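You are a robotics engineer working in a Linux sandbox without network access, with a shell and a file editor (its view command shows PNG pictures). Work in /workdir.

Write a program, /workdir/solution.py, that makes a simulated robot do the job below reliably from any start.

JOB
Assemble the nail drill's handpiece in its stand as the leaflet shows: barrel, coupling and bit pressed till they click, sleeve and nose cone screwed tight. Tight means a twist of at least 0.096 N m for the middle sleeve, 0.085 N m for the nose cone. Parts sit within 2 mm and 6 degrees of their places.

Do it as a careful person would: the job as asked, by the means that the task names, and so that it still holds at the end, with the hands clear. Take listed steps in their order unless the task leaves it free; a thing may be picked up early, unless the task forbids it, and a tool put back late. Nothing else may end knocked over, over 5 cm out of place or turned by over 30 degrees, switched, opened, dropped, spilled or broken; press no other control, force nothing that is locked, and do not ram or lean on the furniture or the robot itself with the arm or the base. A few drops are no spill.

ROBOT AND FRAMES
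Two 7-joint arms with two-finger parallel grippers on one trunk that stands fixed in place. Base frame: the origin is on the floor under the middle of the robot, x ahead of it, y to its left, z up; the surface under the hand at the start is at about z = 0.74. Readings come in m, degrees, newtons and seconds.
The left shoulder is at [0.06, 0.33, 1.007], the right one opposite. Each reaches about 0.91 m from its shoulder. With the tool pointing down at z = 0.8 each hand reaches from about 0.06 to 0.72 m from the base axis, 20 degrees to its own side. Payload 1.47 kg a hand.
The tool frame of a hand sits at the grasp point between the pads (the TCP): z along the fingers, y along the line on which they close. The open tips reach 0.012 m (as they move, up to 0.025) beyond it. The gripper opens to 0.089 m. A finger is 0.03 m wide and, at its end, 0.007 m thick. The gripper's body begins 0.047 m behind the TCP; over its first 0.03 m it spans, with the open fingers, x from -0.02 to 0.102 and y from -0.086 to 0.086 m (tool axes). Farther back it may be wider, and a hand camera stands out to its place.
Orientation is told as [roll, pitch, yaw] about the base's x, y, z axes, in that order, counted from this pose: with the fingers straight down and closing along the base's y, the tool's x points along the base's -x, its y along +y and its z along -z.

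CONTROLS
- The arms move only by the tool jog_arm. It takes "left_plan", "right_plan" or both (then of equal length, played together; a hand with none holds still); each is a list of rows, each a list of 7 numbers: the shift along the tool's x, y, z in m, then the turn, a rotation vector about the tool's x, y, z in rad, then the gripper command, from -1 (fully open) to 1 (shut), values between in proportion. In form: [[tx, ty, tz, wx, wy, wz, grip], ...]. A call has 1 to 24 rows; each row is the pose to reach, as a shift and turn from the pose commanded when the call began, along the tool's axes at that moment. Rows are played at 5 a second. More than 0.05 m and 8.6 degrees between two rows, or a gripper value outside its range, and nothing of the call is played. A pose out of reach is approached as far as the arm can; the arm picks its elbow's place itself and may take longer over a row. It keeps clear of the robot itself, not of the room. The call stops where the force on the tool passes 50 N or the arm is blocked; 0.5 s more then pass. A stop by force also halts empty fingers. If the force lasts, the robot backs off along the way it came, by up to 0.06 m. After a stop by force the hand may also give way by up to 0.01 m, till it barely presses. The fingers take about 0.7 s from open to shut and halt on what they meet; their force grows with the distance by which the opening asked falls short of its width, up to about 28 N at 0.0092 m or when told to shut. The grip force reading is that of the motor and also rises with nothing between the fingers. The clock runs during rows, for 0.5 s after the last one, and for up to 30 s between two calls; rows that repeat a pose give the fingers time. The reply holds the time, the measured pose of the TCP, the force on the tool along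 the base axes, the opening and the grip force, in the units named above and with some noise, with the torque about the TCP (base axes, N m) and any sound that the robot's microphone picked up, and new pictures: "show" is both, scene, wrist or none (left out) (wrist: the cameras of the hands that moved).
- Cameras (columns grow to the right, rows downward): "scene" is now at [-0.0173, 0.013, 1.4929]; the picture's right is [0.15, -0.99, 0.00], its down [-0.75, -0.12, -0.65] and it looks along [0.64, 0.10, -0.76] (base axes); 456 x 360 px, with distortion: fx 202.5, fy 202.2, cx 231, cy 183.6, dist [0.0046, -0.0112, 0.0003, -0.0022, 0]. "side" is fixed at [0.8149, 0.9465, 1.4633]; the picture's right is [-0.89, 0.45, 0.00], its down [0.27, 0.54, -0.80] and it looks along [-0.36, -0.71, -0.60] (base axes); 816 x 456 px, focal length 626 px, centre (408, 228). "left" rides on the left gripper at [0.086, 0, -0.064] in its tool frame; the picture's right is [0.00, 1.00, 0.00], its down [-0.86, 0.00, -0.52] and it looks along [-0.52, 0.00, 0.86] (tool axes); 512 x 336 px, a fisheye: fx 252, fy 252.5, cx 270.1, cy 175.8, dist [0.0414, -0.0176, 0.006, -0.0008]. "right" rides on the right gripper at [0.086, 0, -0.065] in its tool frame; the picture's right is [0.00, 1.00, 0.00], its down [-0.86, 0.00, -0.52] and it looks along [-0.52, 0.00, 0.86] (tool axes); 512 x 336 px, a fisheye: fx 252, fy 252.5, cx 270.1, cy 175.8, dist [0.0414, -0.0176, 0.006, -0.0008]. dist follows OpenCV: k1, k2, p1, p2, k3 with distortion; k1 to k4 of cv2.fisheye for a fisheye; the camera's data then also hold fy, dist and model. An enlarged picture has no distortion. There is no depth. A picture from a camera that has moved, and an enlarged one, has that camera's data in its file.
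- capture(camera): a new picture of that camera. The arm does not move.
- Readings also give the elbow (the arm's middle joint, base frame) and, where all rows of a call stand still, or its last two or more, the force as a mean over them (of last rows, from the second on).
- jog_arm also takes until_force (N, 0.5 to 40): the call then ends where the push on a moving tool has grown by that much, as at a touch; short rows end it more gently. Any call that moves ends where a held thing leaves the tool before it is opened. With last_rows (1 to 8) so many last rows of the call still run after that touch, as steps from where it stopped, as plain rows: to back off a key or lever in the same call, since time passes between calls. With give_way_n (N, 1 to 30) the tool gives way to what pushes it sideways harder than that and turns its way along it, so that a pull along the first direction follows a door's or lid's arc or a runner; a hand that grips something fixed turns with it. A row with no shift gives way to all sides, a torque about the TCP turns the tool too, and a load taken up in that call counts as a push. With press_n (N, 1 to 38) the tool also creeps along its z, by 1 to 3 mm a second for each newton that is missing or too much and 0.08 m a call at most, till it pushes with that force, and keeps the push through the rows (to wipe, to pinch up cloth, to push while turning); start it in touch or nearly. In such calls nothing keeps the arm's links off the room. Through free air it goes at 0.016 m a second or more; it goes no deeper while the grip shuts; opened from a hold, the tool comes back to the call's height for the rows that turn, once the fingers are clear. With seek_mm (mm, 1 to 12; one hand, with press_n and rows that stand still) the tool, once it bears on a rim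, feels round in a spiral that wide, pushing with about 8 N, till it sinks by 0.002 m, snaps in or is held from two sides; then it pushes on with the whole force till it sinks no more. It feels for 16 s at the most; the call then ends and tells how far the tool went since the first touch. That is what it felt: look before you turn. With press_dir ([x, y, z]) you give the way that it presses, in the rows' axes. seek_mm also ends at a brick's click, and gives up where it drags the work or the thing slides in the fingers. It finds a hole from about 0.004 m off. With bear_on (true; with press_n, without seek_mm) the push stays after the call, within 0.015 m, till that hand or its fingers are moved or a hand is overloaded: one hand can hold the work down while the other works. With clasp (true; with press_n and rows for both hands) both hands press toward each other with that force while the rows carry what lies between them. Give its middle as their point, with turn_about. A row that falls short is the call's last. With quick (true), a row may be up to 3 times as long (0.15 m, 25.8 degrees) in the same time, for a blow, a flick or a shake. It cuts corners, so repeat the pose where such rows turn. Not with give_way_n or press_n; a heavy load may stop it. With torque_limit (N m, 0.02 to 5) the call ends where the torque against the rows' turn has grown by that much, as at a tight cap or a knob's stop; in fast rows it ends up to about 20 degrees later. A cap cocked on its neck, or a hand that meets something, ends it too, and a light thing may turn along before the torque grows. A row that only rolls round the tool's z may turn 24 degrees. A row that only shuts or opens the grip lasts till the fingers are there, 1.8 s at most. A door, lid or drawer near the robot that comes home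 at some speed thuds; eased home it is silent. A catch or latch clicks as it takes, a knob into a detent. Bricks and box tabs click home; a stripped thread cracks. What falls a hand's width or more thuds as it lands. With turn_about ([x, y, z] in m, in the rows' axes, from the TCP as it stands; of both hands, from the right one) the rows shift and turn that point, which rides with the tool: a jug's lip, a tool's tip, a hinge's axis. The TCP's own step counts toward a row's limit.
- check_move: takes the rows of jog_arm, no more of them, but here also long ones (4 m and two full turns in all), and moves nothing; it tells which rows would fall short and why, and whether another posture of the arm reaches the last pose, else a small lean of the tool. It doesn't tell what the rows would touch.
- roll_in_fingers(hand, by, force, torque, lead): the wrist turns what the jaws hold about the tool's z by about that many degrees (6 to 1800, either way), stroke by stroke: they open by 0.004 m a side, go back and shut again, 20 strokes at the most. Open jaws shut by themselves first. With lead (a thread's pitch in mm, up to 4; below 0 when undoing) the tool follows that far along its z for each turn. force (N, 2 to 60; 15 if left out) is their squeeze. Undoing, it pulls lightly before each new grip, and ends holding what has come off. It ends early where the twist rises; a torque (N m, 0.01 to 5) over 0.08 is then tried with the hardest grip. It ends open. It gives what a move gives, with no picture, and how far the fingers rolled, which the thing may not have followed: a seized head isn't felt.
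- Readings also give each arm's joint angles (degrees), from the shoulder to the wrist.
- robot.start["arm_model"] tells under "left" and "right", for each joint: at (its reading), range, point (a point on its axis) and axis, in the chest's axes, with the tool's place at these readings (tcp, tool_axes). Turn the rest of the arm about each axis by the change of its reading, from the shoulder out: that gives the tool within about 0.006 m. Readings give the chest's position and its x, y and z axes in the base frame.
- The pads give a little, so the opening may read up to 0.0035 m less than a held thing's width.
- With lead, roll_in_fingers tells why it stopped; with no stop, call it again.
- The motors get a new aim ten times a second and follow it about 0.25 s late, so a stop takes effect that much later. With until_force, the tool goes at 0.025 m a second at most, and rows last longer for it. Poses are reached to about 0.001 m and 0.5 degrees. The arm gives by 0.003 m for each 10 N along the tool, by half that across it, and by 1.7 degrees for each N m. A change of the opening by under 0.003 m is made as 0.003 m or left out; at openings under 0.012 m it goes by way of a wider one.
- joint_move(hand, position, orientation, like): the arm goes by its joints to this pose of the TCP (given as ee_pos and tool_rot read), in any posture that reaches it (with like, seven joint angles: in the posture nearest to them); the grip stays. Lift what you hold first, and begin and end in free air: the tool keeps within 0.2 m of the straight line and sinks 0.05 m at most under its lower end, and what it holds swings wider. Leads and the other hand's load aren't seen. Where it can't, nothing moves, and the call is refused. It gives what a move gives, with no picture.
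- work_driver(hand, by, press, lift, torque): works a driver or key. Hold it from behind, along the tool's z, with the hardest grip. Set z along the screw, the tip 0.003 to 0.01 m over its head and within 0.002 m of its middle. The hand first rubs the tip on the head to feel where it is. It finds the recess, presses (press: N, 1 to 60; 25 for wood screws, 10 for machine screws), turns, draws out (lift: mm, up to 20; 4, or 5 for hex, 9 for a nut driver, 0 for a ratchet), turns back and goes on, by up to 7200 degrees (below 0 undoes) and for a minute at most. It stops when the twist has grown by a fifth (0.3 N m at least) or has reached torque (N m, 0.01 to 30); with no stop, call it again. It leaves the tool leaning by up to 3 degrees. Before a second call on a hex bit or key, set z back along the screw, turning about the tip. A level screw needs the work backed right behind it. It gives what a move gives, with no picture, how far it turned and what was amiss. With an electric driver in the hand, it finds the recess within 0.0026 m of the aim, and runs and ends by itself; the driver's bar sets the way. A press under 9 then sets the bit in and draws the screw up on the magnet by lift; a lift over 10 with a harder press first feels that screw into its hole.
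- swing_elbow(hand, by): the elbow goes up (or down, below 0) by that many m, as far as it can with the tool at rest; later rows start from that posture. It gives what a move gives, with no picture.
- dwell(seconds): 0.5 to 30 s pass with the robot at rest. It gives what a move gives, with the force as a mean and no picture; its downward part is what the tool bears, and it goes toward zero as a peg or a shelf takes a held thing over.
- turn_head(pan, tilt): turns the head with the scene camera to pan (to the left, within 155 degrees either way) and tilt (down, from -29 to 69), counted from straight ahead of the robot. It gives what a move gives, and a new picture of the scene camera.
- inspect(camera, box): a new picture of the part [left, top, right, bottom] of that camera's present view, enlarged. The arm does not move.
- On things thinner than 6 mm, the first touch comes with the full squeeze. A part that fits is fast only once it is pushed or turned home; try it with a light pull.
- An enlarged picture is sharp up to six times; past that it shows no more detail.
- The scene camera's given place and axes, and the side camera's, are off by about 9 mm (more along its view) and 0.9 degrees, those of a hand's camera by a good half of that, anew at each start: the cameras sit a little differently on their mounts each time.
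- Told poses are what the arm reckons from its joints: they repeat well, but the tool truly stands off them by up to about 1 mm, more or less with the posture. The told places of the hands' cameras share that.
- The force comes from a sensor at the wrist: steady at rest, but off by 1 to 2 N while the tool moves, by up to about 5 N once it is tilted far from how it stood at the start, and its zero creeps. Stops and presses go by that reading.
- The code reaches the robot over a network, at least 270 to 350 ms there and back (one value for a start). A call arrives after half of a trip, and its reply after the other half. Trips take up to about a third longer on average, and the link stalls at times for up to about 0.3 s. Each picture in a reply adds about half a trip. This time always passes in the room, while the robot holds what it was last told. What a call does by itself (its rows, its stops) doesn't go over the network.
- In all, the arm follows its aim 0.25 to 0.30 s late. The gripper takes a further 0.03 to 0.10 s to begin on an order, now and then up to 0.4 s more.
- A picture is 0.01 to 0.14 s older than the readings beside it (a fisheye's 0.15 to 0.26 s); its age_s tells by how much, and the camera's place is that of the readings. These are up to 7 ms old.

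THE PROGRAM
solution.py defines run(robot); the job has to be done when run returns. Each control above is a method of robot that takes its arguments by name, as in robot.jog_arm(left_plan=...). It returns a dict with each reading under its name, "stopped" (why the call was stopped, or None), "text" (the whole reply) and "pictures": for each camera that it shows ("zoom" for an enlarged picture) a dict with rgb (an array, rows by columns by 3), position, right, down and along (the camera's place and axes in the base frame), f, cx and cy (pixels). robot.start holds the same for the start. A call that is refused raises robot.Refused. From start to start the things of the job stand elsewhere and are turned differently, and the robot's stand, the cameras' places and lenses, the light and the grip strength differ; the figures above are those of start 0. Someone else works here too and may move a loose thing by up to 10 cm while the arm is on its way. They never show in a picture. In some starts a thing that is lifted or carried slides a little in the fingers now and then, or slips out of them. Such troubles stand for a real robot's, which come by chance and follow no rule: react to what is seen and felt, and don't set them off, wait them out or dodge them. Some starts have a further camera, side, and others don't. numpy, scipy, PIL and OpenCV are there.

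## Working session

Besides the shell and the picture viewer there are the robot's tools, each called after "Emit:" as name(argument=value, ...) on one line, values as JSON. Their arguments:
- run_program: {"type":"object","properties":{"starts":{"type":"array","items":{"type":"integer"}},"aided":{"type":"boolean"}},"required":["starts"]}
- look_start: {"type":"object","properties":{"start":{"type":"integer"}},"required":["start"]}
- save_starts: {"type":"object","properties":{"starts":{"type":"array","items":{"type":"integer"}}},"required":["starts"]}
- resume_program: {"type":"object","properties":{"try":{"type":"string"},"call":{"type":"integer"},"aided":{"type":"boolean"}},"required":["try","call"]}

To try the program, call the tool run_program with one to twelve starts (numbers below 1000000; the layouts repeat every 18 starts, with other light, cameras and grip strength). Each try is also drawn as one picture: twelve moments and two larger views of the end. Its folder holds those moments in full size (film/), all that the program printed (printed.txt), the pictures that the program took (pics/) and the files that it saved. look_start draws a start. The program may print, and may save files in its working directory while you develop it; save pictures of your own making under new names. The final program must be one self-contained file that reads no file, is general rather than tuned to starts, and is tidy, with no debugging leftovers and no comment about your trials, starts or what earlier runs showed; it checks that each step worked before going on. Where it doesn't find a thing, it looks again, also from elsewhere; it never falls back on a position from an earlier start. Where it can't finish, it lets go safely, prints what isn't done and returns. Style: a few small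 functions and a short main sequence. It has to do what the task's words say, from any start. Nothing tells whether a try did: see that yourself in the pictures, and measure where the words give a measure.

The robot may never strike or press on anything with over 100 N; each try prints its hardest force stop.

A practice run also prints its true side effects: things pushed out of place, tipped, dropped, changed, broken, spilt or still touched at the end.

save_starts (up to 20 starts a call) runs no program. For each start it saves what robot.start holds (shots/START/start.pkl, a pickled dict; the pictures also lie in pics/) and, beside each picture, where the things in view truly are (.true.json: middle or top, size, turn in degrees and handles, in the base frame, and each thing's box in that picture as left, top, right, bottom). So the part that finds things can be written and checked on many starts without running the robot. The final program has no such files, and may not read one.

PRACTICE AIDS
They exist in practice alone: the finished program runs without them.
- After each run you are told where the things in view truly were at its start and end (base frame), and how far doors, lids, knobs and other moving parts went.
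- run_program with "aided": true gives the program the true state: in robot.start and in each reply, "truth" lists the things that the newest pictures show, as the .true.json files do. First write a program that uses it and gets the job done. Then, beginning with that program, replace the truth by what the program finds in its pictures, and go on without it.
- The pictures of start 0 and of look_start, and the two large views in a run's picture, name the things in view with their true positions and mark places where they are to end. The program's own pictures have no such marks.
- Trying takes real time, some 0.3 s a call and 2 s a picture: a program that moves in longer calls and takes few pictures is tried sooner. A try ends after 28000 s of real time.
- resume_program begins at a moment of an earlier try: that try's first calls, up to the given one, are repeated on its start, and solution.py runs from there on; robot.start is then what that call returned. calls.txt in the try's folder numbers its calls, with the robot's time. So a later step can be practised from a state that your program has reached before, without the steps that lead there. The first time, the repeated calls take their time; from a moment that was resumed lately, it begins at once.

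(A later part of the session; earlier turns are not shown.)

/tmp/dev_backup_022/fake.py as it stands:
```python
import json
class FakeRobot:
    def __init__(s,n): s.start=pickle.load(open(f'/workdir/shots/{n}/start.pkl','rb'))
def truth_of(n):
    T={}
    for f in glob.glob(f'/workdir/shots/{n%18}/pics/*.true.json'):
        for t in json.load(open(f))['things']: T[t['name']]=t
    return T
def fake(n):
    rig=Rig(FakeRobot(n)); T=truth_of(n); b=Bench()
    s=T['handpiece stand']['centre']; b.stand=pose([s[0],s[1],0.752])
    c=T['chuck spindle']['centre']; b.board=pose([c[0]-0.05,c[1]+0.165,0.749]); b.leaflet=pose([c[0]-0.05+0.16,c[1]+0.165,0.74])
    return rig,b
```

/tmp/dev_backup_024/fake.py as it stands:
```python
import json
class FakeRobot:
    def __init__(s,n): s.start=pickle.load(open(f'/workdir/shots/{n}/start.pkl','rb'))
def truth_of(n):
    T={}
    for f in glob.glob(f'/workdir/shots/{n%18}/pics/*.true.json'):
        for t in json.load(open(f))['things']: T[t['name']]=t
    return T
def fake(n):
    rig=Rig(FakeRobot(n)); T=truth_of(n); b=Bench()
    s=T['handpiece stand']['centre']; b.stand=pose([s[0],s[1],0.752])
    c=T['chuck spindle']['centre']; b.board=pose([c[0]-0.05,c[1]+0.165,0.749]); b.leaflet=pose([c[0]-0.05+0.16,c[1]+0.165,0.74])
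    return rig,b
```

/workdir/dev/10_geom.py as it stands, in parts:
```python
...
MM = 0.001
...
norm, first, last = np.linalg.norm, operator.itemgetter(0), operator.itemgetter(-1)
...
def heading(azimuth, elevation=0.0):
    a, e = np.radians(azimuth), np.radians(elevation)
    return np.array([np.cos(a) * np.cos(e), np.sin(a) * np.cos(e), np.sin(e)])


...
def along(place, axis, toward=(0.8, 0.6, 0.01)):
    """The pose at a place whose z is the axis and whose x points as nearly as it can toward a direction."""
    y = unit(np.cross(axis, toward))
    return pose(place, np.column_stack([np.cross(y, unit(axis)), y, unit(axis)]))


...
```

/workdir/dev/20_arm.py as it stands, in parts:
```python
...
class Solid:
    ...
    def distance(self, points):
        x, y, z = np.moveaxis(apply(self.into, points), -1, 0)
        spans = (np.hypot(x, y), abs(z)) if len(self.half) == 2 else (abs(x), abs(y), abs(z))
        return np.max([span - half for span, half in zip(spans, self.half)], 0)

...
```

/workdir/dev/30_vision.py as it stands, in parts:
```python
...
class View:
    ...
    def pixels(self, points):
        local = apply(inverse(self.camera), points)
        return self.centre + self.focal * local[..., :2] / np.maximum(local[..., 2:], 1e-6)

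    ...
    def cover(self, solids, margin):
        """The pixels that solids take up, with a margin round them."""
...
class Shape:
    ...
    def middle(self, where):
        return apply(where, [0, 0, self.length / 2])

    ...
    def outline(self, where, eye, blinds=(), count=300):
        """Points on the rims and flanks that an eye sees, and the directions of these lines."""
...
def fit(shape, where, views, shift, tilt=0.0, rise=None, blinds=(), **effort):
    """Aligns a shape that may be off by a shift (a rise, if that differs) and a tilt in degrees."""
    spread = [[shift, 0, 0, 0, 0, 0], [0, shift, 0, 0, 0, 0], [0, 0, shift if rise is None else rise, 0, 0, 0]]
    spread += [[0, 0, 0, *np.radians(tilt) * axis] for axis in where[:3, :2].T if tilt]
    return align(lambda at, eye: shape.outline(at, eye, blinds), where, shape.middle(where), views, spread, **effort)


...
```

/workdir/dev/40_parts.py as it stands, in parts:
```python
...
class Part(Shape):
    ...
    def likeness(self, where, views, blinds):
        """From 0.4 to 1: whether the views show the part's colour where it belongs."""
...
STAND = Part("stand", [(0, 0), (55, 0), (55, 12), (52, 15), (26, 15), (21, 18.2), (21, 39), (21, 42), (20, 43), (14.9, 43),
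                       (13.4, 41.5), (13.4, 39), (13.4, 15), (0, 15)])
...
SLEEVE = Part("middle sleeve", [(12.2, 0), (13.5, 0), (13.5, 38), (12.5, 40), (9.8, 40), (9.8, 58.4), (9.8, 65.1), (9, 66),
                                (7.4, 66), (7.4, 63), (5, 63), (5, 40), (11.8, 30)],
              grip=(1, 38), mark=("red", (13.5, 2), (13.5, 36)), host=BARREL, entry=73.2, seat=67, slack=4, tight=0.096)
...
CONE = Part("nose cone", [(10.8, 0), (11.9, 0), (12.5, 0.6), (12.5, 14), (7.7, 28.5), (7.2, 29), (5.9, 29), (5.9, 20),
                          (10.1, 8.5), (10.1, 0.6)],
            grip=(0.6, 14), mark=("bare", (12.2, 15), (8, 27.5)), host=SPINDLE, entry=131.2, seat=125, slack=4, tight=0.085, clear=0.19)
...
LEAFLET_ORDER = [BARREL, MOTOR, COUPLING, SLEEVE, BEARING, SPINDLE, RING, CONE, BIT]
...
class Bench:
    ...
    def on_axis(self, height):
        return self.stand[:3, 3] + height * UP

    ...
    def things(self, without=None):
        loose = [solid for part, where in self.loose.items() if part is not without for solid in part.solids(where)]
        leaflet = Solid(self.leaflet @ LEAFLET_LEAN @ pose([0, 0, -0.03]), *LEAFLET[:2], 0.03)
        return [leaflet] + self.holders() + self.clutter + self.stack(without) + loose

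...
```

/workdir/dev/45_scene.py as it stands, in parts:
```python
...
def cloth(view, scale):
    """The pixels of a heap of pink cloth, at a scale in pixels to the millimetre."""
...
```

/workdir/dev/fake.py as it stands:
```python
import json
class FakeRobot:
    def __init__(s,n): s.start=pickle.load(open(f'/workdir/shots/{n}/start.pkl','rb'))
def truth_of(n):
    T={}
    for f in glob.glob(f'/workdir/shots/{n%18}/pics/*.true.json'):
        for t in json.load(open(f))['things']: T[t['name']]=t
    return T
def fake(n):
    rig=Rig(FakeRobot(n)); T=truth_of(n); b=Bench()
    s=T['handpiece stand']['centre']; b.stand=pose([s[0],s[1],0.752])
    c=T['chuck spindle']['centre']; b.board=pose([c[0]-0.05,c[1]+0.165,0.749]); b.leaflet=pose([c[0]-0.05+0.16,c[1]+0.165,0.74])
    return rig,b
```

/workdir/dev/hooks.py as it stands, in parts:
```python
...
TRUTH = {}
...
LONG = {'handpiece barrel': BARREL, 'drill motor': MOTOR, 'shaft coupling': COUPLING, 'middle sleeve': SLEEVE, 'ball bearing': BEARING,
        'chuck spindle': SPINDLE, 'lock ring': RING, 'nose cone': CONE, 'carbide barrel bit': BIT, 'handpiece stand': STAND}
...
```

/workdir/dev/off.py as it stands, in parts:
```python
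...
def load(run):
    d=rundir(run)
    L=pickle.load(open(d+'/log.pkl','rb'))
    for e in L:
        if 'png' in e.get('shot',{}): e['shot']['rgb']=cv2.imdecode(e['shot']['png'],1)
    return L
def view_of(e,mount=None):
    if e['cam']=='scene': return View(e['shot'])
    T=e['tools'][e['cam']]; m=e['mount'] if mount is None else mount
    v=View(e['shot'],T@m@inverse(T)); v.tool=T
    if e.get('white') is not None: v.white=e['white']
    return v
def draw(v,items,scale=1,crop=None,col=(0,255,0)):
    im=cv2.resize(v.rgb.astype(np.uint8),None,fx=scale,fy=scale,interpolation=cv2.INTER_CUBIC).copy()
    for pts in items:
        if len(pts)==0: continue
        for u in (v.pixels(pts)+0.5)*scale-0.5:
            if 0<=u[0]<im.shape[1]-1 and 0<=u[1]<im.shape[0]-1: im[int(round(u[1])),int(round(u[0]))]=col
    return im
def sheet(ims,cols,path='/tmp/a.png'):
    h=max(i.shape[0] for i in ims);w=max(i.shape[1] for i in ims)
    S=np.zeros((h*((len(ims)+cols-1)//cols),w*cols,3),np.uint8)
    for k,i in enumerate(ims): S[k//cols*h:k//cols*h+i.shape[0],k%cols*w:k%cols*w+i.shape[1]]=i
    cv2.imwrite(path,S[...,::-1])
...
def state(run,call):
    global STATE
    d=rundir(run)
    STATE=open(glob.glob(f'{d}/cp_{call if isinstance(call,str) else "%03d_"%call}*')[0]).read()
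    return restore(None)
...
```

```bash
cd /workdir && sed -n '/done motor/,$p' runs/029_start70/out.txt | grep -v "register\|survey\|calib" | cut -c1-230 | head -60
```

```text
1339 == checkpoint 228 done motor t 592.9
1342   plan left 0 5.6347
1346   plan right 0 inf
1346   grasp left 0.021 [[-0.545, 0.839, 0.0], [0.012, -0.019, 0.017]] direct
1367   last look 0.6708 [0.3611, -0.3523, -0.6403] 0.4781
1374   at grasp [0.7277, 0.0271, -0.0255] [0.4, -0.9, -0.5] None
1376   closed 0.0121 27.9 [0.4, -0.7, -0.5]
1385   lifted 0.0121 [0.7, -0.5, -0.5]
1474   held [-0.4111, 2.0109, 0.3259] tilt 0.6526 score [0.41, 0.46, 0.46, 0.46] off [-0.8658, 1.7609]
1505   poised [-0.967, 0.136, 97.5292] [0.8, -0.4, -0.8]
1515   #259 jog_arm stopped in row 6 (left hand): the force on the tool changed by as much as was asked; the commanded pose now lies on the row's line, as far along as the tool got
1515   lowered to [-0.0192, 0.4822, 95.0386] [0.9, -0.2, 0.3]
1515    truth coupling [0.601, -0.001, 0.856] yaw 121.0 tilt 1 [0.847, 0.865]
1537   wiggled to [0.1533, 0.3888, 94.1435] [1.4, 0.2, 3.1]
1537    truth coupling [0.602, -0.001, 0.855] yaw 121.0 tilt 1 [0.846, 0.864]
1546   #261 jog_arm stopped in row 9 (left hand): the force on the tool changed by as much as was asked; the commanded pose now lies on the row's line, as far along as the tool got
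1546   lowered to [0.363, 0.4996, 93.0468] [1.5, 0.5, 0.9]
1546    truth coupling [0.602, -0.001, 0.854] yaw 121.0 tilt 1 [0.845, 0.863]
1603   held [0.5831, -0.6739, -0.0252] tilt 0.4557 score [0.37, 0.37, 0.37, 0.37] off [0.3367, -0.3398]
1603   checked 93.1344
1603    truth coupling [0.601, -0.001, 0.854] yaw 121.0 tilt 1 [0.845, 0.863]
1620   #270 jog_arm stopped in row 13 (left hand): the force on the tool changed by as much as was asked; the commanded pose now lies on the row's line, as far along as the tool got
1620   lowered to [2.2699, -2.6781, 89.5412] [1.0, -0.3, -0.6]
1620    truth coupling [0.603, -0.003, 0.852] yaw 128.0 tilt 14 [0.842, 0.863]
1630   measured [0.2323, -2.2012, 90.5538] tilt 0.6425 0.5326
1630    truth coupling [0.603, -0.003, 0.852] yaw 128.0 tilt 14 [0.842, 0.863]
1630    truth stand [0.602, 0.0, 0.772] yaw -90.0 tilt 0 [0.749, 0.795]
1662   over right [1.2742, -4.1593, 0.5433] 0.0 0.1938 2.9 [150.0, 0.0]
1662 TROUBLE the coupling was not made out from above
1662    truth coupling [0.603, -0.003, 0.852] yaw 128.0 tilt 14 [0.842, 0.863]
1676   over right [1.0629, -3.5734, 0.8007] 0.0 0.1966 2.6 [150.0, 0.0]
1676 TROUBLE the coupling was not made out from above
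1676    truth coupling [0.603, -0.003, 0.852] yaw 128.0 tilt 14 [0.842, 0.863]
1811   over right [0.8617, -4.0285, 0.285] 0.0 0.2079 1.9 [150.0, 0.0]
1811   off centre [0.4794, -3.0021] 0.3422
1811 TROUBLE the coupling sits askew
1811    truth coupling [0.603, -0.003, 0.852] yaw 128.0 tilt 14 [0.842, 0.863]
1815   plan left 0 3.0721
1818   plan right 0 3.0739
1818   grasp left 0.021 [[0.106, -0.061, -0.993], [-0.001, 0.001, 0.031]] direct
1840   last look 0.4181 [-0.2554, 0.4052, -0.221] 9.0596
1845   at grasp [-0.3713, 0.8295, -0.2526] [0.6, -1.1, -0.6] None
1848   closed 0.0116 27.6 [0.6, -0.5, -0.2]
1866   lifted 0.0116 [0.6, -1.2, -1.5]
1953 TROUBLE the motor is not where it was
1953    truth coupling [0.61, 0.002, 0.897] yaw 111.0 tilt 10 [0.887, 0.908]
1991   #365 jog_arm heard: snap | stopped in row 4 (left hand): the force on the tool changed by as much as was asked; the commanded pose now lies on the row's line, as far along as the tool got
1991   put down [4.6727, -7.5101, 56.2723] [0.1, -0.8, -1.4]
2016   examine right [0.4366, -0.0092, 0.7557] nose cone 0.3275
2032     #376 found spindle 0.15 alt 0.13 flip 0.07 err 272.7 tilt 0/0 [0.416, -0.012, 0.774] [0.01, -0.01, 1.0]
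2051   examine right [0.4302, -0.0115, 0.7587] nose cone 0.3309
2102   examine right [0.5058, -0.0616, 0.7587] coupling 0.2216
2115     #397 found nose cone 0.10 alt 0.09 flip 0.08 err 185.5 tilt 68/107 [0.482, -0.04, 0.754] [-0.93, 0.03, 0.37]
2142   examine left [0.6923, 0.1354, 0.7587] spindle 0.4011
2178   examine left [0.4726, 0.1716, 0.7587] nose cone 0.1999
2193     #417 found spindle 0.19 alt 0.18 flip 0.18 err 386.6 tilt 90/0 [0.488, 0.188, 0.748] [-0.0, 1.0, -0.0]
2229   examine left [0.6417, 0.1635, 0.7647] middle sleeve 0.0886
2286   examine right [0.4496, -0.0266, 0.7587] nose cone 0.182
2300     #446 found lock ring 0.12 alt 0.11 flip 0.12 err 334.0 tilt 86/0 [0.438, -0.013, 0.763] [-0.15, -0.99, 0.06]
2328   examine left [0.5056, 0.0087, 0.7587] nose cone 0.1908
```

```bash
cd /workdir && cat > /tmp/c64.py <<'EOF'
exec(open('/workdir/dev/off.py').read())
L=load('29.64')
ims=[]
for e in L:
    if e['n']>602 and e['n']<650 or 835<e['n']<850:
        print(e['n'],e['tag'],e['cam'],e['shot']['rgb'].shape)
        if len(ims)<12: ims.append(cv2.resize(e['shot']['rgb'],(450,450)))
sheet(ims,4)
EOF
rm -f /tmp/a.png; python3 /tmp/c64.py; grep -n "nose cone" runs/029_start64/out.txt | head -12 | cut -c1-160
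```

```text
606 survey right (512, 512, 3)
609 examine right (512, 512, 3)
613 second right (512, 512, 3)
619 pick nose cone right (512, 512, 3)
624 examine right (512, 512, 3)
628 second right (512, 512, 3)
631 survey right (512, 512, 3)
634 examine right (512, 512, 3)
638 second right (512, 512, 3)
640 examine right (512, 512, 3)
642 examine right (512, 512, 3)
644 second right (512, 512, 3)
647 pick nose cone right (512, 512, 3)
837 examine right (512, 512, 3)
841 second right (512, 512, 3)
846 pick nose cone right (512, 512, 3)
21: 284   examine right [0.6621, -0.3037, 0.7579] nose cone 0.2394
25: 371   examine left [0.506, 0.0193, 0.7579] nose cone 0.2035
27: 462   examine right [0.5056, -0.0393, 0.7579] nose cone 0.1877
28: 487     #87 found nose cone 0.09 alt 0.08 flip 0.05 err 327.1 tilt 67/107 [0.483, -0.036, 0.755] [-0.92, -0.01, 0.39]
29: 546   examine left [0.5098, 0.0548, 0.7579] nose cone 0.2058
56:1190   examine left [0.5068, 0.0097, 0.7579] nose cone 0.2061
59:1246     #177 found nose cone 0.13 alt 0.13 flip 0.12 err 312.6 tilt 95/107 [0.496, -0.045, 0.766] [0.99, -0.0, -0.1]
75:1455     #220 found nose cone 0.07 alt 0.08 flip 0.07 err 241.4 tilt 66/107 [0.62, -0.074, 0.769] [-0.1, 0.91, 0.4]
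76:1473   examine right [0.531, -0.1126, 0.7579] nose cone 0.2292
83:1549   examine right [0.6631, -0.2972, 0.7579] nose cone 0.2946
308:3226   examine right [0.6494, -0.2991, 0.7579] nose cone 0.2444
309:3238     #613 found nose cone 0.20 alt 0.15 flip 0.09 err 7.8 tilt 24/107 [0.66, -0.304, 0.755] [0.26, 0.32, 0.91]
```

View /tmp/a.png

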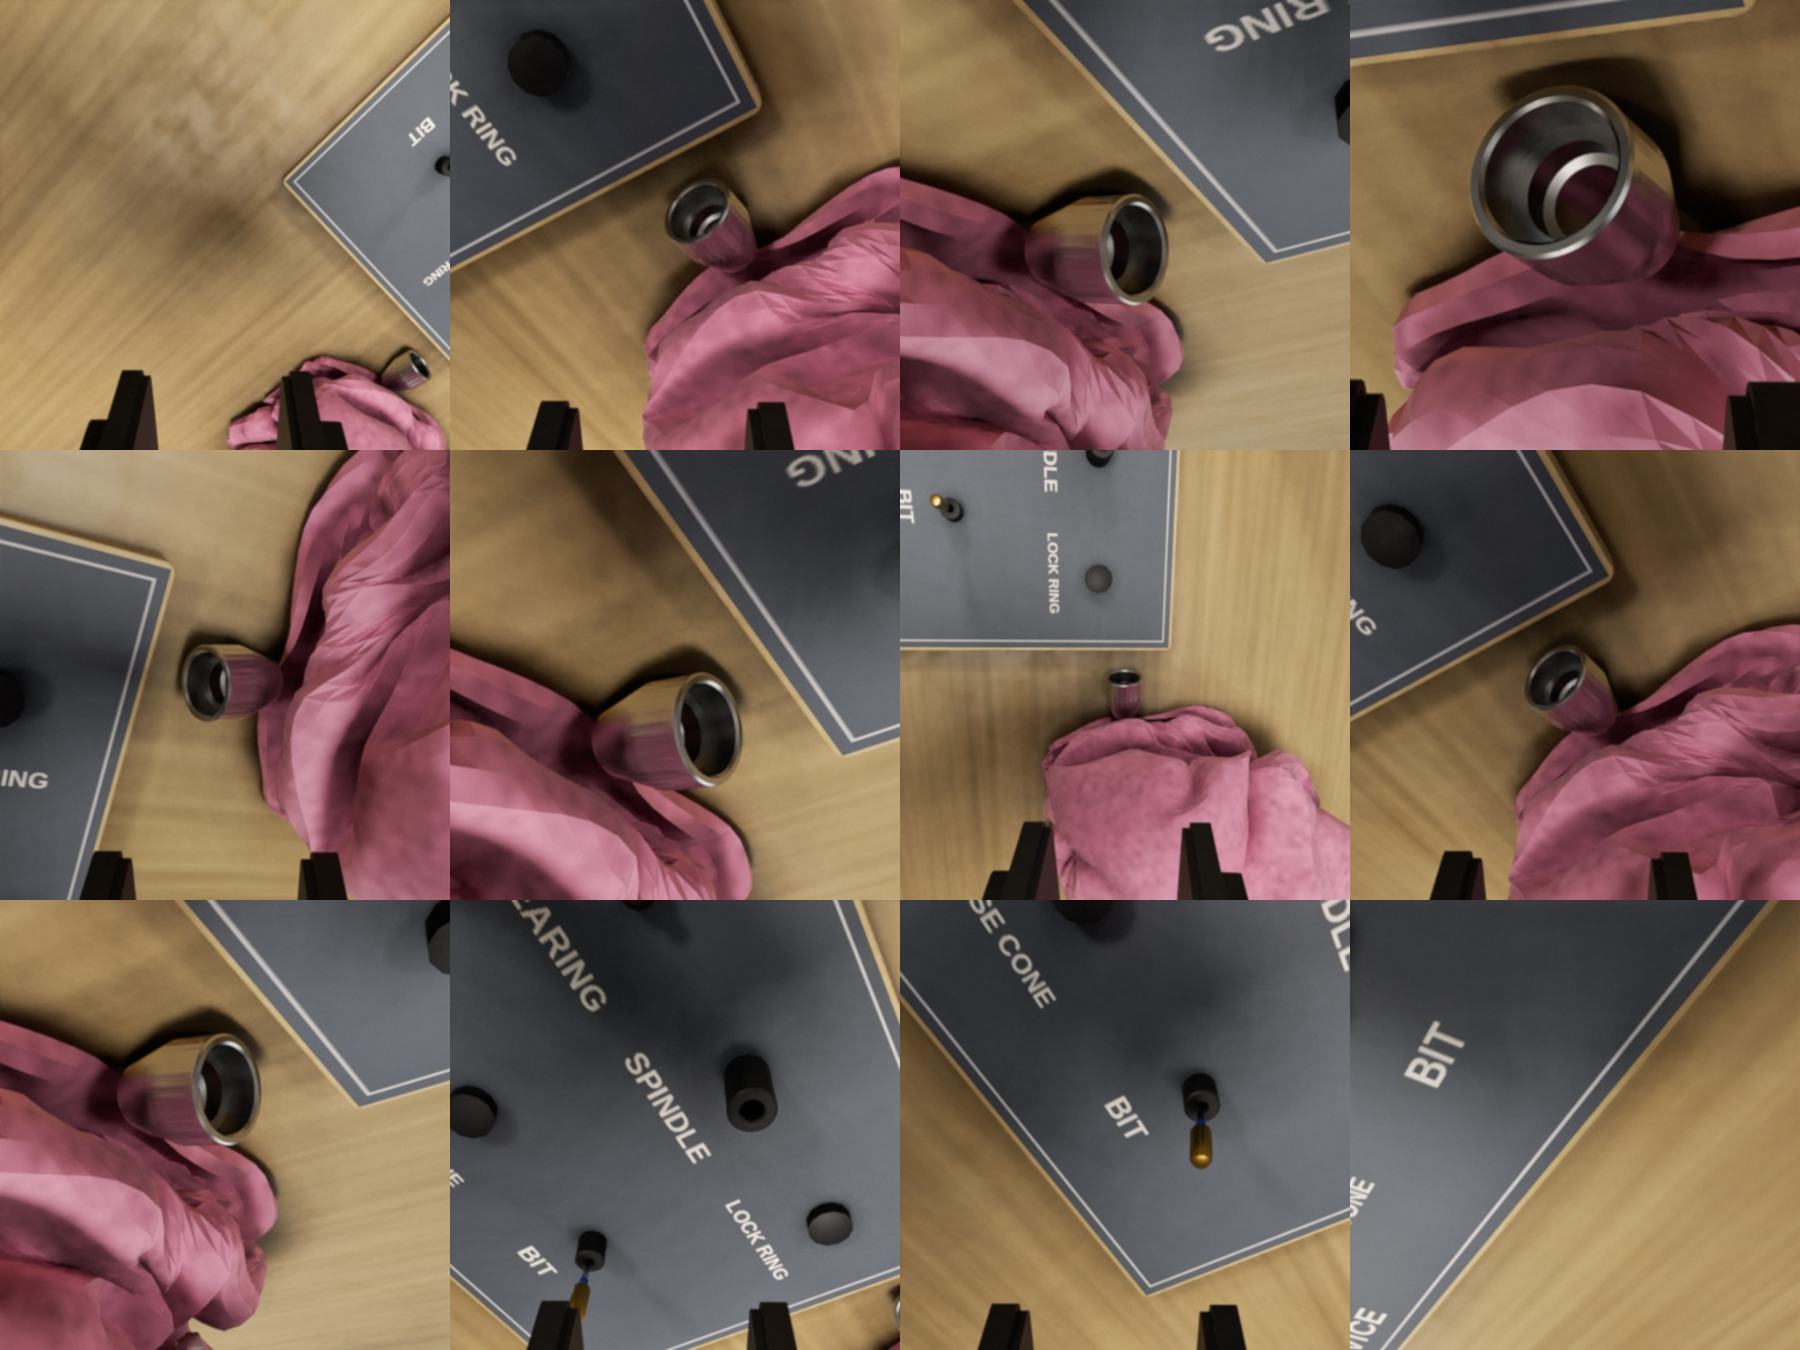

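```bash
cd /workdir && cat /tmp/bit.py; cat > /tmp/c64b.py <<'EOF'
exec(open('/workdir/dev/off.py').read())
L=load('29.64'); rig,bench,_=state('29.64','*lock_ring')
E={e['n']:e for e in L}
ims=[]
for a,b in ((609,613),(624,628),(634,638),(837,841)):
    vs=[view_of(E[n]) for n in (a,b)]
    axis=heading(-88,-17); c=np.array([0.66,-0.311,0.752])
    w0=along(c-axis*CONE.length/2,axis)
    w,s=max((fit(CONE,w0,vs,0.003,8,rounds=18) for _ in range(4)),key=last)
    print('free',s,CONE.likeness(w,vs,[]),CONE.middle(w),w[:3,2],[fit(CONE,w,[v],0.0005,1)[1] for v in vs])
    vs2=[view_of(E[n]) for n in (a,b)]
    for v in vs2: v.ignored=cloth(v,MM*v.focal/0.2)>0
    w2,s=max((fit(CONE,w,vs2,0.001,2,rounds=18) for _ in range(2)),key=last)
    print('masked',s,CONE.likeness(w2,vs2,[]))
    for v in vs2:
        im=draw(v,[CONE.outline(w,v.eye,count=900)[0]]); im[v.ignored]=im[v.ignored]//2+np.array([0,0,100],np.uint8); ims.append(im)
sheet(ims,4)
EOF
rm -f /tmp/a.png; python3 /tmp/c64b.py
```

```text
exec(open('/workdir/dev/off.py').read())
for run in sys.argv[1:]:
    L=load(run); rig,bench,_=state(run,'*searched')
    views=[view_of(e) for e in L if e['tag']=='board'][:2]
    for lines, shifts in ((BOARD_LINES, (2, 3, 5)), (HOLDER_LINES, (1, 2, 3)), (BOARD_LINES, (0.5,))):
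        bench.board = max((fit_lines(lines, bench.board, views, shift * MM, shift / 5) for shift in shifts), key=last)[0]
    byname={p.name:p for p in LEAFLET_ORDER}
    for k,e in enumerate(L):
        if e['tag']=='examine' and L[k+1]['tag']=='second' and min(norm(e['note']['place'][:2]-bench.holder(p)[:2]) for p in (BIT,BEARING,SPINDLE))<0.025:
            bench.loose={byname[n]:w for n,w in e['note']['loose'].items()}; place=e['note']['place']
            views=[]; TRUTH.update(L[k+1]['truth'])
            for x in (e,L[k+1]):
                v=view_of(x); known=[s for s in bench.things()[1:] if s not in bench.clutter and max(s.half)>5*MM]
                v.ignored=v.cover(known,MM)|(cloth(v,MM*v.focal/0.2)>0); views.append(v)
            found=[g for p in LEAFLET_ORDER for g in guesses(bench,p,views[0],place)]
            s,p,w=max(found+holder_guesses(bench,views[:1],place),key=weight); print(run,e['n'],'first',p.name,round(s,2),end=' ')
            tell_found(*confirmed(bench,found+holder_guesses(bench,views,place),views),confirmed.tried)
free 0.3782924520389235 0.4765957446808511 [ 0.6598 -0.31    0.7517] [ 0.0693 -0.9535 -0.2935] [0.33977194416452006, 0.4121151399242397]
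masked 0.25438591272796207 0.4782608695652174
free 0.37755337427125407 0.5263157894736842 [ 0.6601 -0.3105  0.7513] [ 0.0696 -0.9533 -0.2938] [0.34861060981172437, 0.43141134678103754]
masked 0.3176459531552026 0.5263157894736842
free 0.39959800787773575 0.4903225806451613 [ 0.6598 -0.3102  0.7515] [ 0.0692 -0.9532 -0.2942] [0.35373799441291465, 0.43112506159959774]
masked 0.29233867561516547 0.4903225806451613
free 0.3708440133392145 0.5054945054945055 [ 0.6602 -0.3104  0.7511] [ 0.0691 -0.9548 -0.2892] [0.3952805827677995, 0.41369671994075036]
masked 0.2997099218200527 0.5186813186813187
```

View /tmp/a.png

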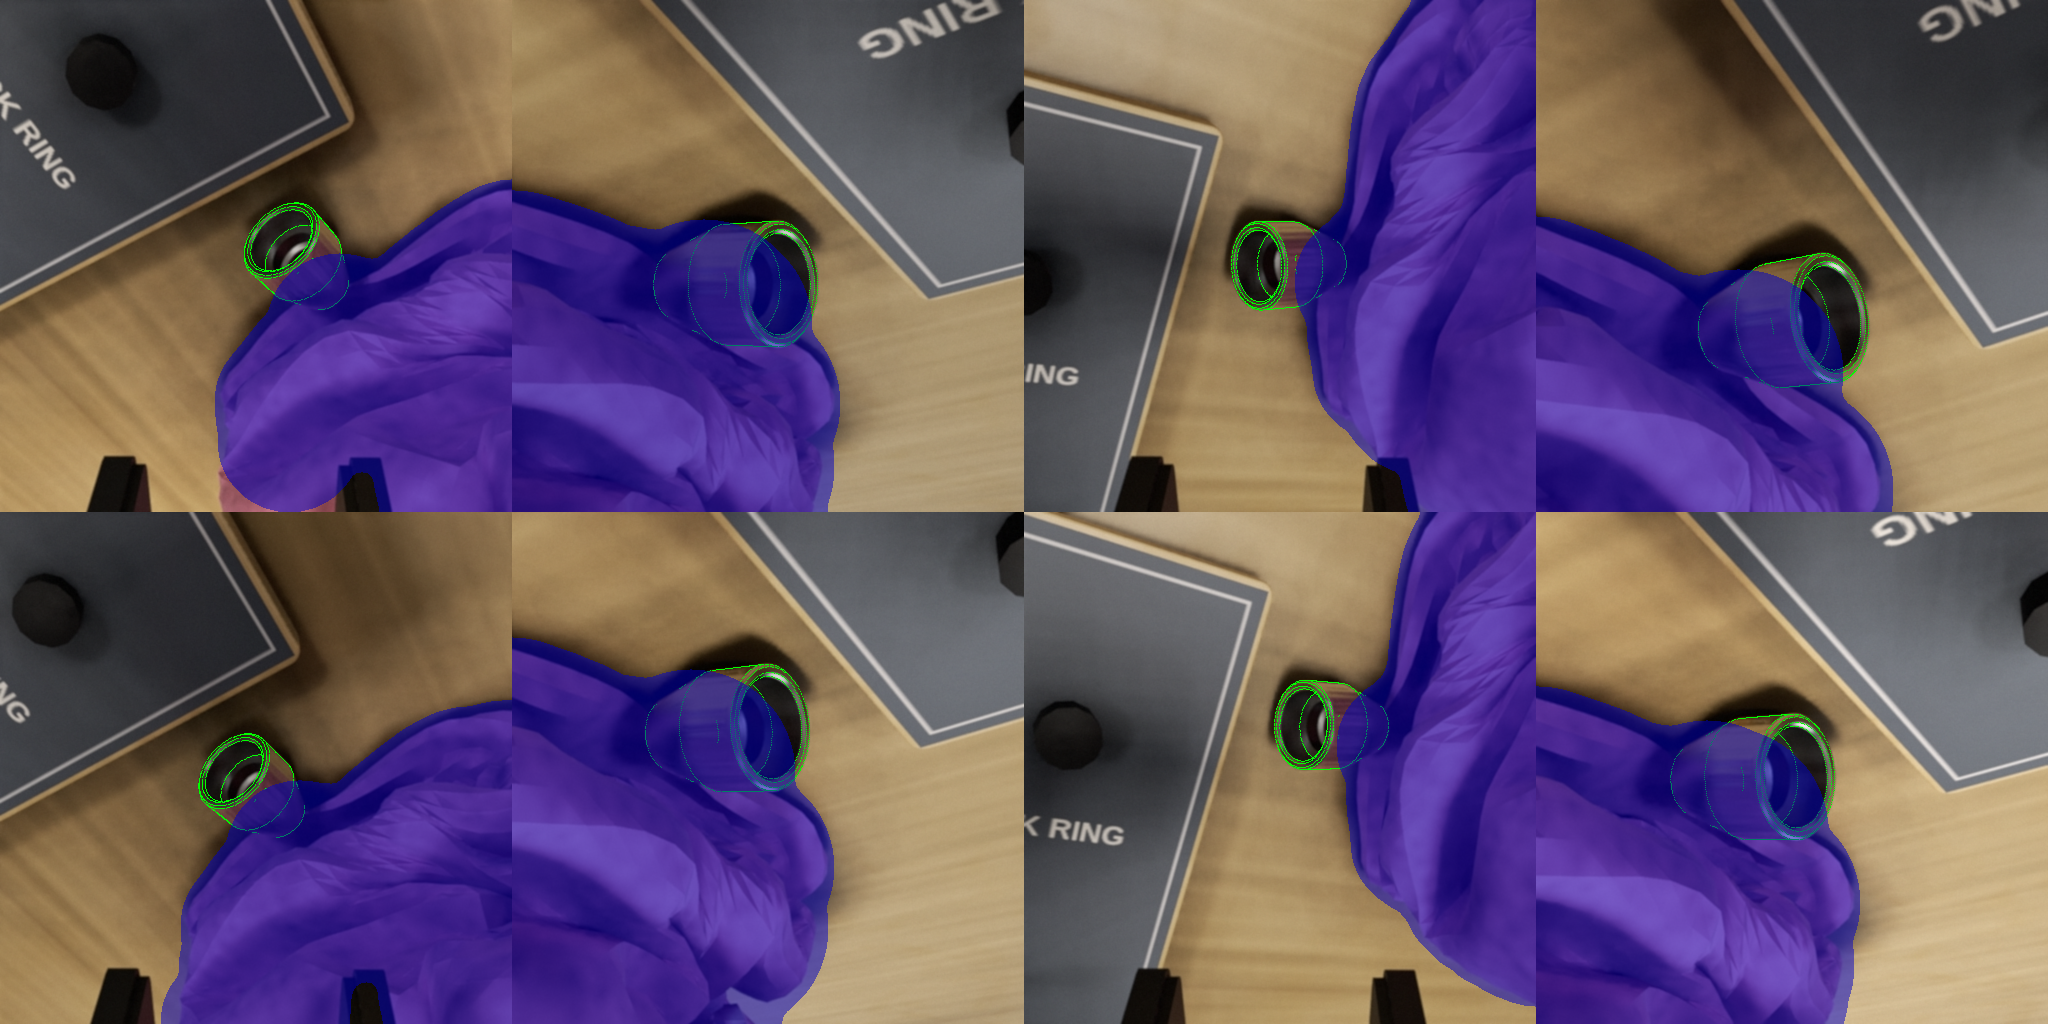

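```bash
cd /workdir && ls -la runs/*/log.pkl | awk '{print $5/1e6, $9}' | tail -60 | tr '\n' ';'; df -h /workdir /tmp | cat; cat /tmp/mkcases.py; cat /tmp/plans.py; cat /tmp/edit.py
```

```text
3.6288 runs/008_start1/log.pkl;6.76762 runs/009_start1/log.pkl;2.81567 runs/010_start1/log.pkl;4.14677 runs/011_start1/log.pkl;1.9641 runs/012_start1/log.pkl;12.5499 runs/013_start1/log.pkl;13.0875 runs/014_start18/log.pkl;11.4893 runs/014_start20/log.pkl;13.0718 runs/014_start21/log.pkl;12.3416 runs/014_start22/log.pkl;13.225 runs/014_start23/log.pkl;12.5549 runs/014_start24/log.pkl;15.1023 runs/015_start0/log.pkl;0.799705 runs/015_start1/log.pkl;12.6129 runs/015_start11/log.pkl;16.336 runs/015_start12/log.pkl;15.8756 runs/015_start8/log.pkl;14.5096 runs/015_start9/log.pkl;5e-06 runs/017_start0/log.pkl;5e-06 runs/017_start10/log.pkl;5e-06 runs/017_start11/log.pkl;5e-06 runs/017_start12/log.pkl;5e-06 runs/017_start13/log.pkl;5e-06 runs/017_start2/log.pkl;5e-06 runs/017_start4/log.pkl;5e-06 runs/017_start5/log.pkl;5e-06 runs/017_start6/log.pkl;5e-06 runs/017_start7/log.pkl;5e-06 runs/017_start8/log.pkl;5e-06 runs/017_start9/log.pkl;32.512 runs/018_start0/log.pkl;40.548 runs/018_start5/log.pkl;40.6303 runs/022_start6/log.pkl;36.8505 runs/024_start1/log.pkl;34.987 runs/024_start11/log.pkl;30.9261 runs/024_start12/log.pkl;35.7827 runs/024_start15/log.pkl;33.2713 runs/024_start17/log.pkl;36.1398 runs/024_start4/log.pkl;28.6932 runs/024_start5/log.pkl;37.8222 runs/024_start9/log.pkl;4.59817 runs/025_start14/log.pkl;40.1972 runs/026_start37/log.pkl;36.9815 runs/026_start38/log.pkl;32.8346 runs/026_start41/log.pkl;35.9357 runs/026_start43/log.pkl;38.3698 runs/026_start45/log.pkl;5.11015 runs/028_start44/log.pkl;42.2001 runs/029_start54/log.pkl;38.2126 runs/029_start57/log.pkl;38.7372 runs/029_start60/log.pkl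;44.9515 runs/029_start61/log.pkl;34.4302 runs/029_start62/log.pkl;83.1521 runs/029_start64/log.pkl;34.8685 runs/029_start66/log.pkl;39.0691 runs/029_start67/log.pkl;40.5345 runs/029_start68/log.pkl;39.1289 runs/029_start69/log.pkl;121.394 runs/029_start70/log.pkl;42.3487 runs/029_start71/log.pkl;Filesystem      Size  Used Avail Use% Mounted on
/dev/vda        252G  3.8G   78G   5% /
/dev/vda        252G  3.8G   78G   5% /
exec(open('/workdir/dev/off.py').read())
exec(open('/workdir/dev/fake.py').read())
N={v:k for k,v in LONG.items()}; C=[]
for n in (0,7,8,9,10,11,12):
    r='15.%d'%n; L=load(r); rig,b,_=state(r,'*searched'); T=truth_of(n)
    good={p:w for p,w in b.loose.items() if norm(p.middle(w)-T[N[p]]['centre'])<0.003}
    for i,e in enumerate(L):
        if e['tag'] in('examine','second') and e['n']<140:
            v=view_of(e); place=v.ground(b.table+0.018)[256,256]
            for p,w in good.items():
                if p not in (BEARING,SPINDLE,BIT) and min(s.distance(place) for s in p.solids(w))<0.012: C.append((r,i,p.name,w))
pickle.dump(C,open('/tmp/cases.pkl','wb')); print(len(C))
exec(open('/tmp/r12.py').read().split("if __name__")[0])
OUT=[]
def say(*a): OUT.append(a)
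for run in sys.argv[1:]:
    rig,bench,_=state(run,'*searched'); print(run,bench.stand[:3,3])
    for k,part in enumerate(LEAFLET_ORDER):
        bench.fitted={STAND:0,**{p:p.seat for p in LEAFLET_ORDER[:k]}}
        for p in LEAFLET_ORDER[:k]: bench.loose.pop(p,None)
        if part not in bench.loose: print('  missing',part.name); continue
        where=bench.loose[part]; OUT.clear(); t0=time.time()
        try:
            arm,(tool,opening),docks=plan_pick(rig,bench,part,6)
            rel=inverse(where)@tool
            s='%s slant %d off %.1f open %.0f %s'%(arm.name,angle(rel[:3,2],-UP),apply(inverse(tool),part.middle(where))[1]*1e3,(opening-part.width)*1e3,'direct' if docks is None else 'staged')
        except Trouble as t: s=str(t)
        bench.fitted[part]=part.seat; bench.loose.pop(part,None)
        g=''
        if part.snug or part.tight:
            op=part.width+9*MM if part.tight else 0
            options=grid(range(0,360,30),LEANS)
            goals=np.array([tips_at(bench.on_axis(bench.top()+0.03),*o,op) for o in options])
            g=[a.chain.postures(goals,bench.solids())[1].reshape(-1,3).min(0).round(1).tolist() for a in rig.arms]
        print('  %-13s'%part.name,[round(float(a[-1]),1) for a in OUT],s,'%.0fs'%(time.time()-t0),g)
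import re
def sub(path, old, new):
    s = open(path).read()
    assert s.count(old) == 1, (path, s.count(old), old[:60])
    open(path, 'w').write(s.replace(old, new))
def between(path, start, end, new):
    s = open(path).read()
    i = s.index(start); j = s.index(end, i) if end else len(s)
    open(path, 'w').write(s[:i] + new + s[j:])
```

```bash
cd /workdir && for r in 024 026 029; do for d in runs/${r}_start*; do echo "${d##*/} $(grep 'found nose cone' $d/out.txt | awk '{ if ($6>0.14) printf "%s(e%s %s) ", $6, $12, $14}' | cut -c1-150) || $(sed -n '/done lock ring/,/done nose cone/p' $d/out.txt | grep 'last look' | awk '{printf "%.2f ", $4}')"; done; done
```

```text
024_start1 0.44(e1.1 106/107)  || 0.42 
024_start11 0.30(e1.4 0/0)  || 0.37 
024_start12 0.31(e0.8 0/0)  || 
024_start13 0.29(e1.3 0/0)  || 0.36 
024_start14 0.27(e1.4 0/0) 0.17(e136.4 98/0)  || 
024_start15 0.25(e0.7 1/0)  || 0.31 
024_start16 0.40(e0.7 106/107)  || 0.55 
024_start17 0.30(e1.7 1/0)  || 
024_start3 0.22(e0.5 1/0)  || 0.35 
024_start4 0.30(e0.3 0/0)  || 0.37 
024_start5 0.30(e0.5 1/0) 0.15(e474.2 68/0)  || 
024_start9 0.31(e0.7 0/0) 0.27(e0.7 3/0)  || 0.04 0.34 
026_start30 0.37(e0.8 0/0)  || 0.53 
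026_start32 0.26(e2.5 1/0) 0.34(e1.3 0/0) 0.34(e0.3 0/0) 0.32(e0.3 0/0) 0.31(e1.1 0/0) 0.30(e1.0 0/0) 0.35(e0.6 0/0) 0.30(e0.8 0/0) 0.33(e0.4 0/0) 0.32(e0.7 0/0)  || 0.37 0.40 0.38 0.42 0.40 0.41 0.40 0.40 0.40 0.44 
026_start35 0.31(e1.5 1/0) 0.35(e1.5 0/0)  || 0.06 0.35 0.55 0.56 
026_start36 0.28(e0.7 107/107) 0.44(e1.2 106/107)  || 0.59 0.51 
026_start37 0.37(e1.1 106/107)  || 0.44 
026_start38 0.25(e0.4 0/0)  || 0.31 
026_start41 0.36(e0.7 0/0)  || 0.37 
026_start42 0.46(e0.4 106/107) 0.15(e327.3 68/107) 0.40(e0.5 106/107) 0.32(e0.7 105/107)  || 0.35 0.50 0.50 
026_start43 0.23(e0.4 0/0)  || 
026_start44 0.29(e1.2 0/0) 0.26(e455.6 89/0) 0.18(e115.1 100/0)  || 
026_start45 0.32(e0.8 2/0)  || 0.33 
026_start46 0.18(e2.8 90/107) 0.21(e14.0 72/107) 0.43(e0.5 179/178) 0.41(e1.0 179/178) 0.43(e1.0 179/178) 0.42(e0.9 179/178) 0.36(e0.5 179/178) 0.42(e0.7 179/178) || 0.26 0.60 0.59 0.65 0.61 0.61 0.60 0.61 0.56 0.61 
029_start54 0.27(e0.7 107/107) 0.38(e1.3 108/108)  || 0.55 0.53 
029_start57 0.31(e1.3 0/0) 0.31(e0.8 1/0)  || 0.04 0.38 
029_start60 0.43(e0.7 106/107) 0.42(e0.7 106/107)  || 0.37 0.52 
029_start61 0.19(e1.4 2/0)  || 0.33 
029_start62 0.37(e0.8 0/0)  || 0.39 
029_start64 0.20(e7.8 24/107) 0.17(e14.7 72/107) 0.15(e12.3 29/107) 0.20(e182.7 116/107) 0.17(e14.5 72/107) 0.16(e294.6 115/107) 0.19(e14.1 72/107) 0.37(e1.0 179/ || 0.15 0.05 0.22 
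029_start66 0.30(e0.8 0/0)  || 0.51 
029_start67 0.32(e1.2 0/0) 0.33(e0.9 0/0)  || 0.04 0.43 
029_start68 0.33(e1.7 0/0)  || 0.39 
029_start69 0.30(e0.6 1/0)  || 0.40 
029_start70 0.36(e0.8 106/107)  || 
029_start71 0.31(e0.7 0/0) 0.30(e1.0 0/0)  || 0.07 0.30 
```

```bash
cd /workdir && cat > /tmp/mkall.py <<'EOF'
exec(open('/workdir/dev/off.py').read())
byname={p.name:p for p in LEAFLET_ORDER}; byname['sleeve']=SLEEVE
C=[]
for f in sorted(glob.glob('/workdir/runs/0*/log.pkl')):
    d=os.path.dirname(f); r=int(d.split('/')[-1][:3]); st=d.split('start')[1]; run=f'{r}.{st}'
    if r<18 or not glob.glob(d+'/cp_*searched*'): continue
    L=pickle.load(open(f,'rb'))
    for k,e in enumerate(L[:-1]):
        if e['tag']=='examine' and 'place' in e['note']:
            two=L[k+1]['tag']=='second'
            place=e['note']['place']; T=(L[k+1] if two else e)['truth']
            near=[(norm((np.array(t['centre'])-place)[:2]),n) for n,t in T.items() if n in LONG and LONG[n] is not STAND and t['centre'][2]<0.82 and norm((np.array(t['centre'])-place)[:2])<0.02+LONG[n].length/2*(t['tilt']>45)]
            C.append(dict(run=run,n=e['n'],es=[e]+[L[k+1]]*two,place=place,true=(min(near)[1],T[min(near)[1]]) if near else None))
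pickle.dump(C,open('/tmp/all.pkl','wb'))
import collections
print(len(C),collections.Counter((c['true'][0] if c['true'] else None,len(c['es'])) for c in C))
EOF
python3 /tmp/mkall.py; ls -la /tmp/all.pkl
```

```text
463 Counter({(None, 2): 88, ('nose cone', 2): 62, ('shaft coupling', 2): 57, ('middle sleeve', 2): 41, ('handpiece barrel', 2): 39, ('drill motor', 2): 31, ('lock ring', 2): 29, ('ball bearing', 2): 28, (None, 1): 28, ('chuck spindle', 2): 25, ('carbide barrel bit', 2): 24, ('middle sleeve', 1): 4, ('nose cone', 1): 3, ('drill motor', 1): 3, ('shaft coupling', 1): 1})
-rw-r--r-- 1 agent agent 293129039 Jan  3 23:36 /tmp/all.pkl
```

```bash
cd /workdir && cat > /tmp/ev.py <<'EOF'
exec(open('/workdir/dev/off.py').read())
byname={p.name:p for p in LEAFLET_ORDER}; byname['sleeve']=SLEEVE
C=pickle.load(open('/tmp/all.pkl','rb'))
_B={}
def setup(c):
    if c['run'] not in _B: _B[c['run']]=state(c['run'],'*searched')[1]
    bench=_B[c['run']]; e=c['es'][0]
    bench.loose={byname[n]:w for n,w in e['note']['loose'].items()}
    TRUTH.clear(); TRUTH.update(c['es'][-1]['truth'])
    bench.fitted={STAND:0,**{p:p.seat for n,p in LONG.items() if p is not STAND and n in TRUTH and norm((np.array(TRUTH[n]['centre'])-bench.on_axis(0))[:2])<0.008}}
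    views=[]
    for x in c['es']:
        x=dict(x); x['shot']=dict(x['shot']); x['shot']['rgb']=cv2.imdecode(x['shot']['png'],1)
        v=view_of(x); mask(v,bench); views.append(v)
    return bench,views
def mask(v,bench):
    known=[s for s in bench.things()[1:] if s not in bench.clutter and max(s.half)>5*MM]
    v.ignored=v.cover(known,MM)|(cloth(v,MM*v.focal/0.2)>0)
def true_pose(c,views):
    part=LONG[c['true'][0]]; t=c['true'][1]; ctr=np.array(t['centre'])
    keep=[v.ignored for v in views]
    for v in views: v.ignored=np.zeros_like(v.ignored); v.blurred={}
    axes=[heading(a,90-t['tilt']) for a in (range(0,360,20) if 5<t['tilt']<175 else [0,1])]
    w,s=max((fit(part,along(ctr-a*part.length/2,a),views,0.001,6,rounds=12) for a in axes),key=last)
    w,s=fit(part,w,views,0.0005,1,rounds=18)
    for v,k in zip(views,keep): v.ignored=k; v.blurred={}
    return w,s
EOF
cat > /tmp/cone1.py <<'EOF'
exec(open('/tmp/ev.py').read())
out=[];ims=[]
for i,c in enumerate(C):
    if c['true'] and c['true'][0]=='nose cone' and len(c['es'])==2:
        bench,views=setup(c); w,s=true_pose(c,views)
        blinds=[solid for solid in bench.things(CONE) if solid.distance(CONE.middle(w))<0.06]
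        m=fit(CONE,w,views,0.0005,1,blinds=blinds)[1]
        print(i,c['run'],c['n'],c['true'][1]['tilt'],'free %.2f masked %.2f like %.2f'%(s,m,CONE.likeness(w,views,blinds)),'known' if CONE in bench.loose else '')
        out.append((i,w))
        if len(out)%2 and s>0.2:
          for v in views:
            u=v.pixels(CONE.middle(w)); h=0.024*v.focal/0.2
            ims.append(cv2.resize(cv2.getRectSubPix(v.rgb.astype(np.uint8),(int(2*h),)*2,tuple(u)),(200,200)))
pickle.dump(out,open('/tmp/cones.pkl','wb')); sheet(ims,10)
EOF
rm -f /tmp/a.png; time python3 /tmp/cone1.py
```

```text
0 18.0 44 107 free 0.31 masked 0.28 like 1.00 
9 18.0 410 107 free 0.47 masked 0.47 like 1.00 
11 18.5 48 0 free 0.27 masked 0.26 like 1.00 
12 18.5 59 0 free 0.32 masked 0.32 like 1.00 
31 22.6 50 107 free 0.41 masked 0.41 like 1.00 
44 22.6 576 107 free 0.40 masked 0.40 like 1.00 
46 24.1 59 107 free 0.44 masked 0.44 like 1.00 
57 24.11 51 0 free 0.32 masked 0.32 like 1.00 
58 24.11 63 0 free 0.30 masked 0.30 like 1.00 
70 24.12 66 0 free 0.31 masked 0.31 like 1.00 
83 24.15 70 0 free 0.23 masked 0.25 like 1.00 
91 24.17 53 0 free 0.32 masked 0.30 like 1.00 
102 24.4 63 0 free 0.30 masked 0.30 like 1.00 
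112 24.5 50 0 free 0.27 masked 0.26 like 1.00 
113 24.5 61 0 free 0.30 masked 0.30 like 1.00 
131 24.9 49 0 free 0.31 masked 0.31 like 1.00 
142 24.9 471 0 free 0.28 masked 0.27 like 1.00 
144 26.37 59 107 free 0.37 masked 0.37 like 1.00 
156 26.38 76 0 free 0.25 masked 0.25 like 1.00 
164 26.41 54 0 free 0.33 masked 0.34 like 1.00 
165 26.41 65 0 free 0.36 masked 0.36 like 1.00 
179 26.43 74 0 free 0.28 masked 0.23 like 1.00 
195 26.45 48 0 free 0.32 masked 0.32 like 1.00 
206 29.54 47 107 free 0.33 masked 0.29 like 0.92 
219 29.54 551 108 free 0.38 masked 0.38 like 1.00 
221 29.57 56 0 free 0.31 masked 0.31 like 1.00 
230 29.57 507 0 free 0.31 masked 0.31 like 1.00 
231 29.60 51 107 free 0.43 masked 0.43 like 1.00 
243 29.60 570 107 free 0.42 masked 0.42 like 1.00 
248 29.61 74 0 free 0.25 masked 0.19 like 1.00 
263 29.62 59 0 free 0.37 masked 0.37 like 1.00 
273 29.64 49 107 free 0.36 masked 0.28 like 0.80 
275 29.64 67 107 free 0.38 masked 0.32 like 1.00 
297 29.64 243 107 free 0.38 masked 0.31 like 1.00 
299 29.64 609 107 free 0.38 masked 0.30 like 1.00 
300 29.64 624 107 free 0.38 masked 0.38 like 0.91 
301 29.64 634 107 free 0.40 masked 0.34 like 0.85 
305 29.64 706 107 free 0.37 masked 0.29 like 0.85 
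315 29.64 767 107 free 0.39 masked 0.38 like 0.80 
323 29.64 837 107 free 0.37 masked 0.34 like 0.85 
324 29.64 889 180 free 0.37 masked 0.37 like 1.00 
325 29.64 897 180 free 0.33 masked 0.33 like 1.00 
326 29.64 949 180 free 0.32 masked 0.32 like 1.00 
327 29.64 957 180 free 0.35 masked 0.35 like 1.00 
328 29.64 965 180 free 0.35 masked 0.35 like 1.00 
329 29.64 1017 180 free 0.38 masked 0.38 like 1.00 
330 29.64 1025 180 free 0.37 masked 0.37 like 1.00 
332 29.66 59 0 free 0.30 masked 0.30 like 1.00 
346 29.67 98 0 free 0.32 masked 0.32 like 1.00 
352 29.67 545 0 free 0.32 masked 0.32 like 1.00 
355 29.68 71 0 free 0.33 masked 0.33 like 1.00 
364 29.69 73 0 free 0.29 masked 0.30 like 1.00 
375 29.70 63 107 free 0.37 masked 0.37 like 1.00 
381 29.70 103 107 free 0.41 masked 0.06 like 1.00 known
389 29.70 413 107 free 0.39 masked 0.00 like 1.00 known
404 29.70 633 107 free 0.39 masked 0.00 like 1.00 known
419 29.70 820 107 free 0.42 masked 0.00 like 1.00 known
428 29.70 904 107 free 0.42 masked 0.00 like 1.00 known
435 29.70 1010 107 free 0.43 masked 0.00 like 1.00 known
444 29.70 1098 107 free 0.31 masked 0.00 like 1.00 known
452 29.71 65 0 free 0.31 masked 0.31 like 1.00 
462 29.71 540 0 free 0.30 masked 0.30 like 1.00 
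real	0m55.315s
user	0m57.830s
sys	0m3.582s
```

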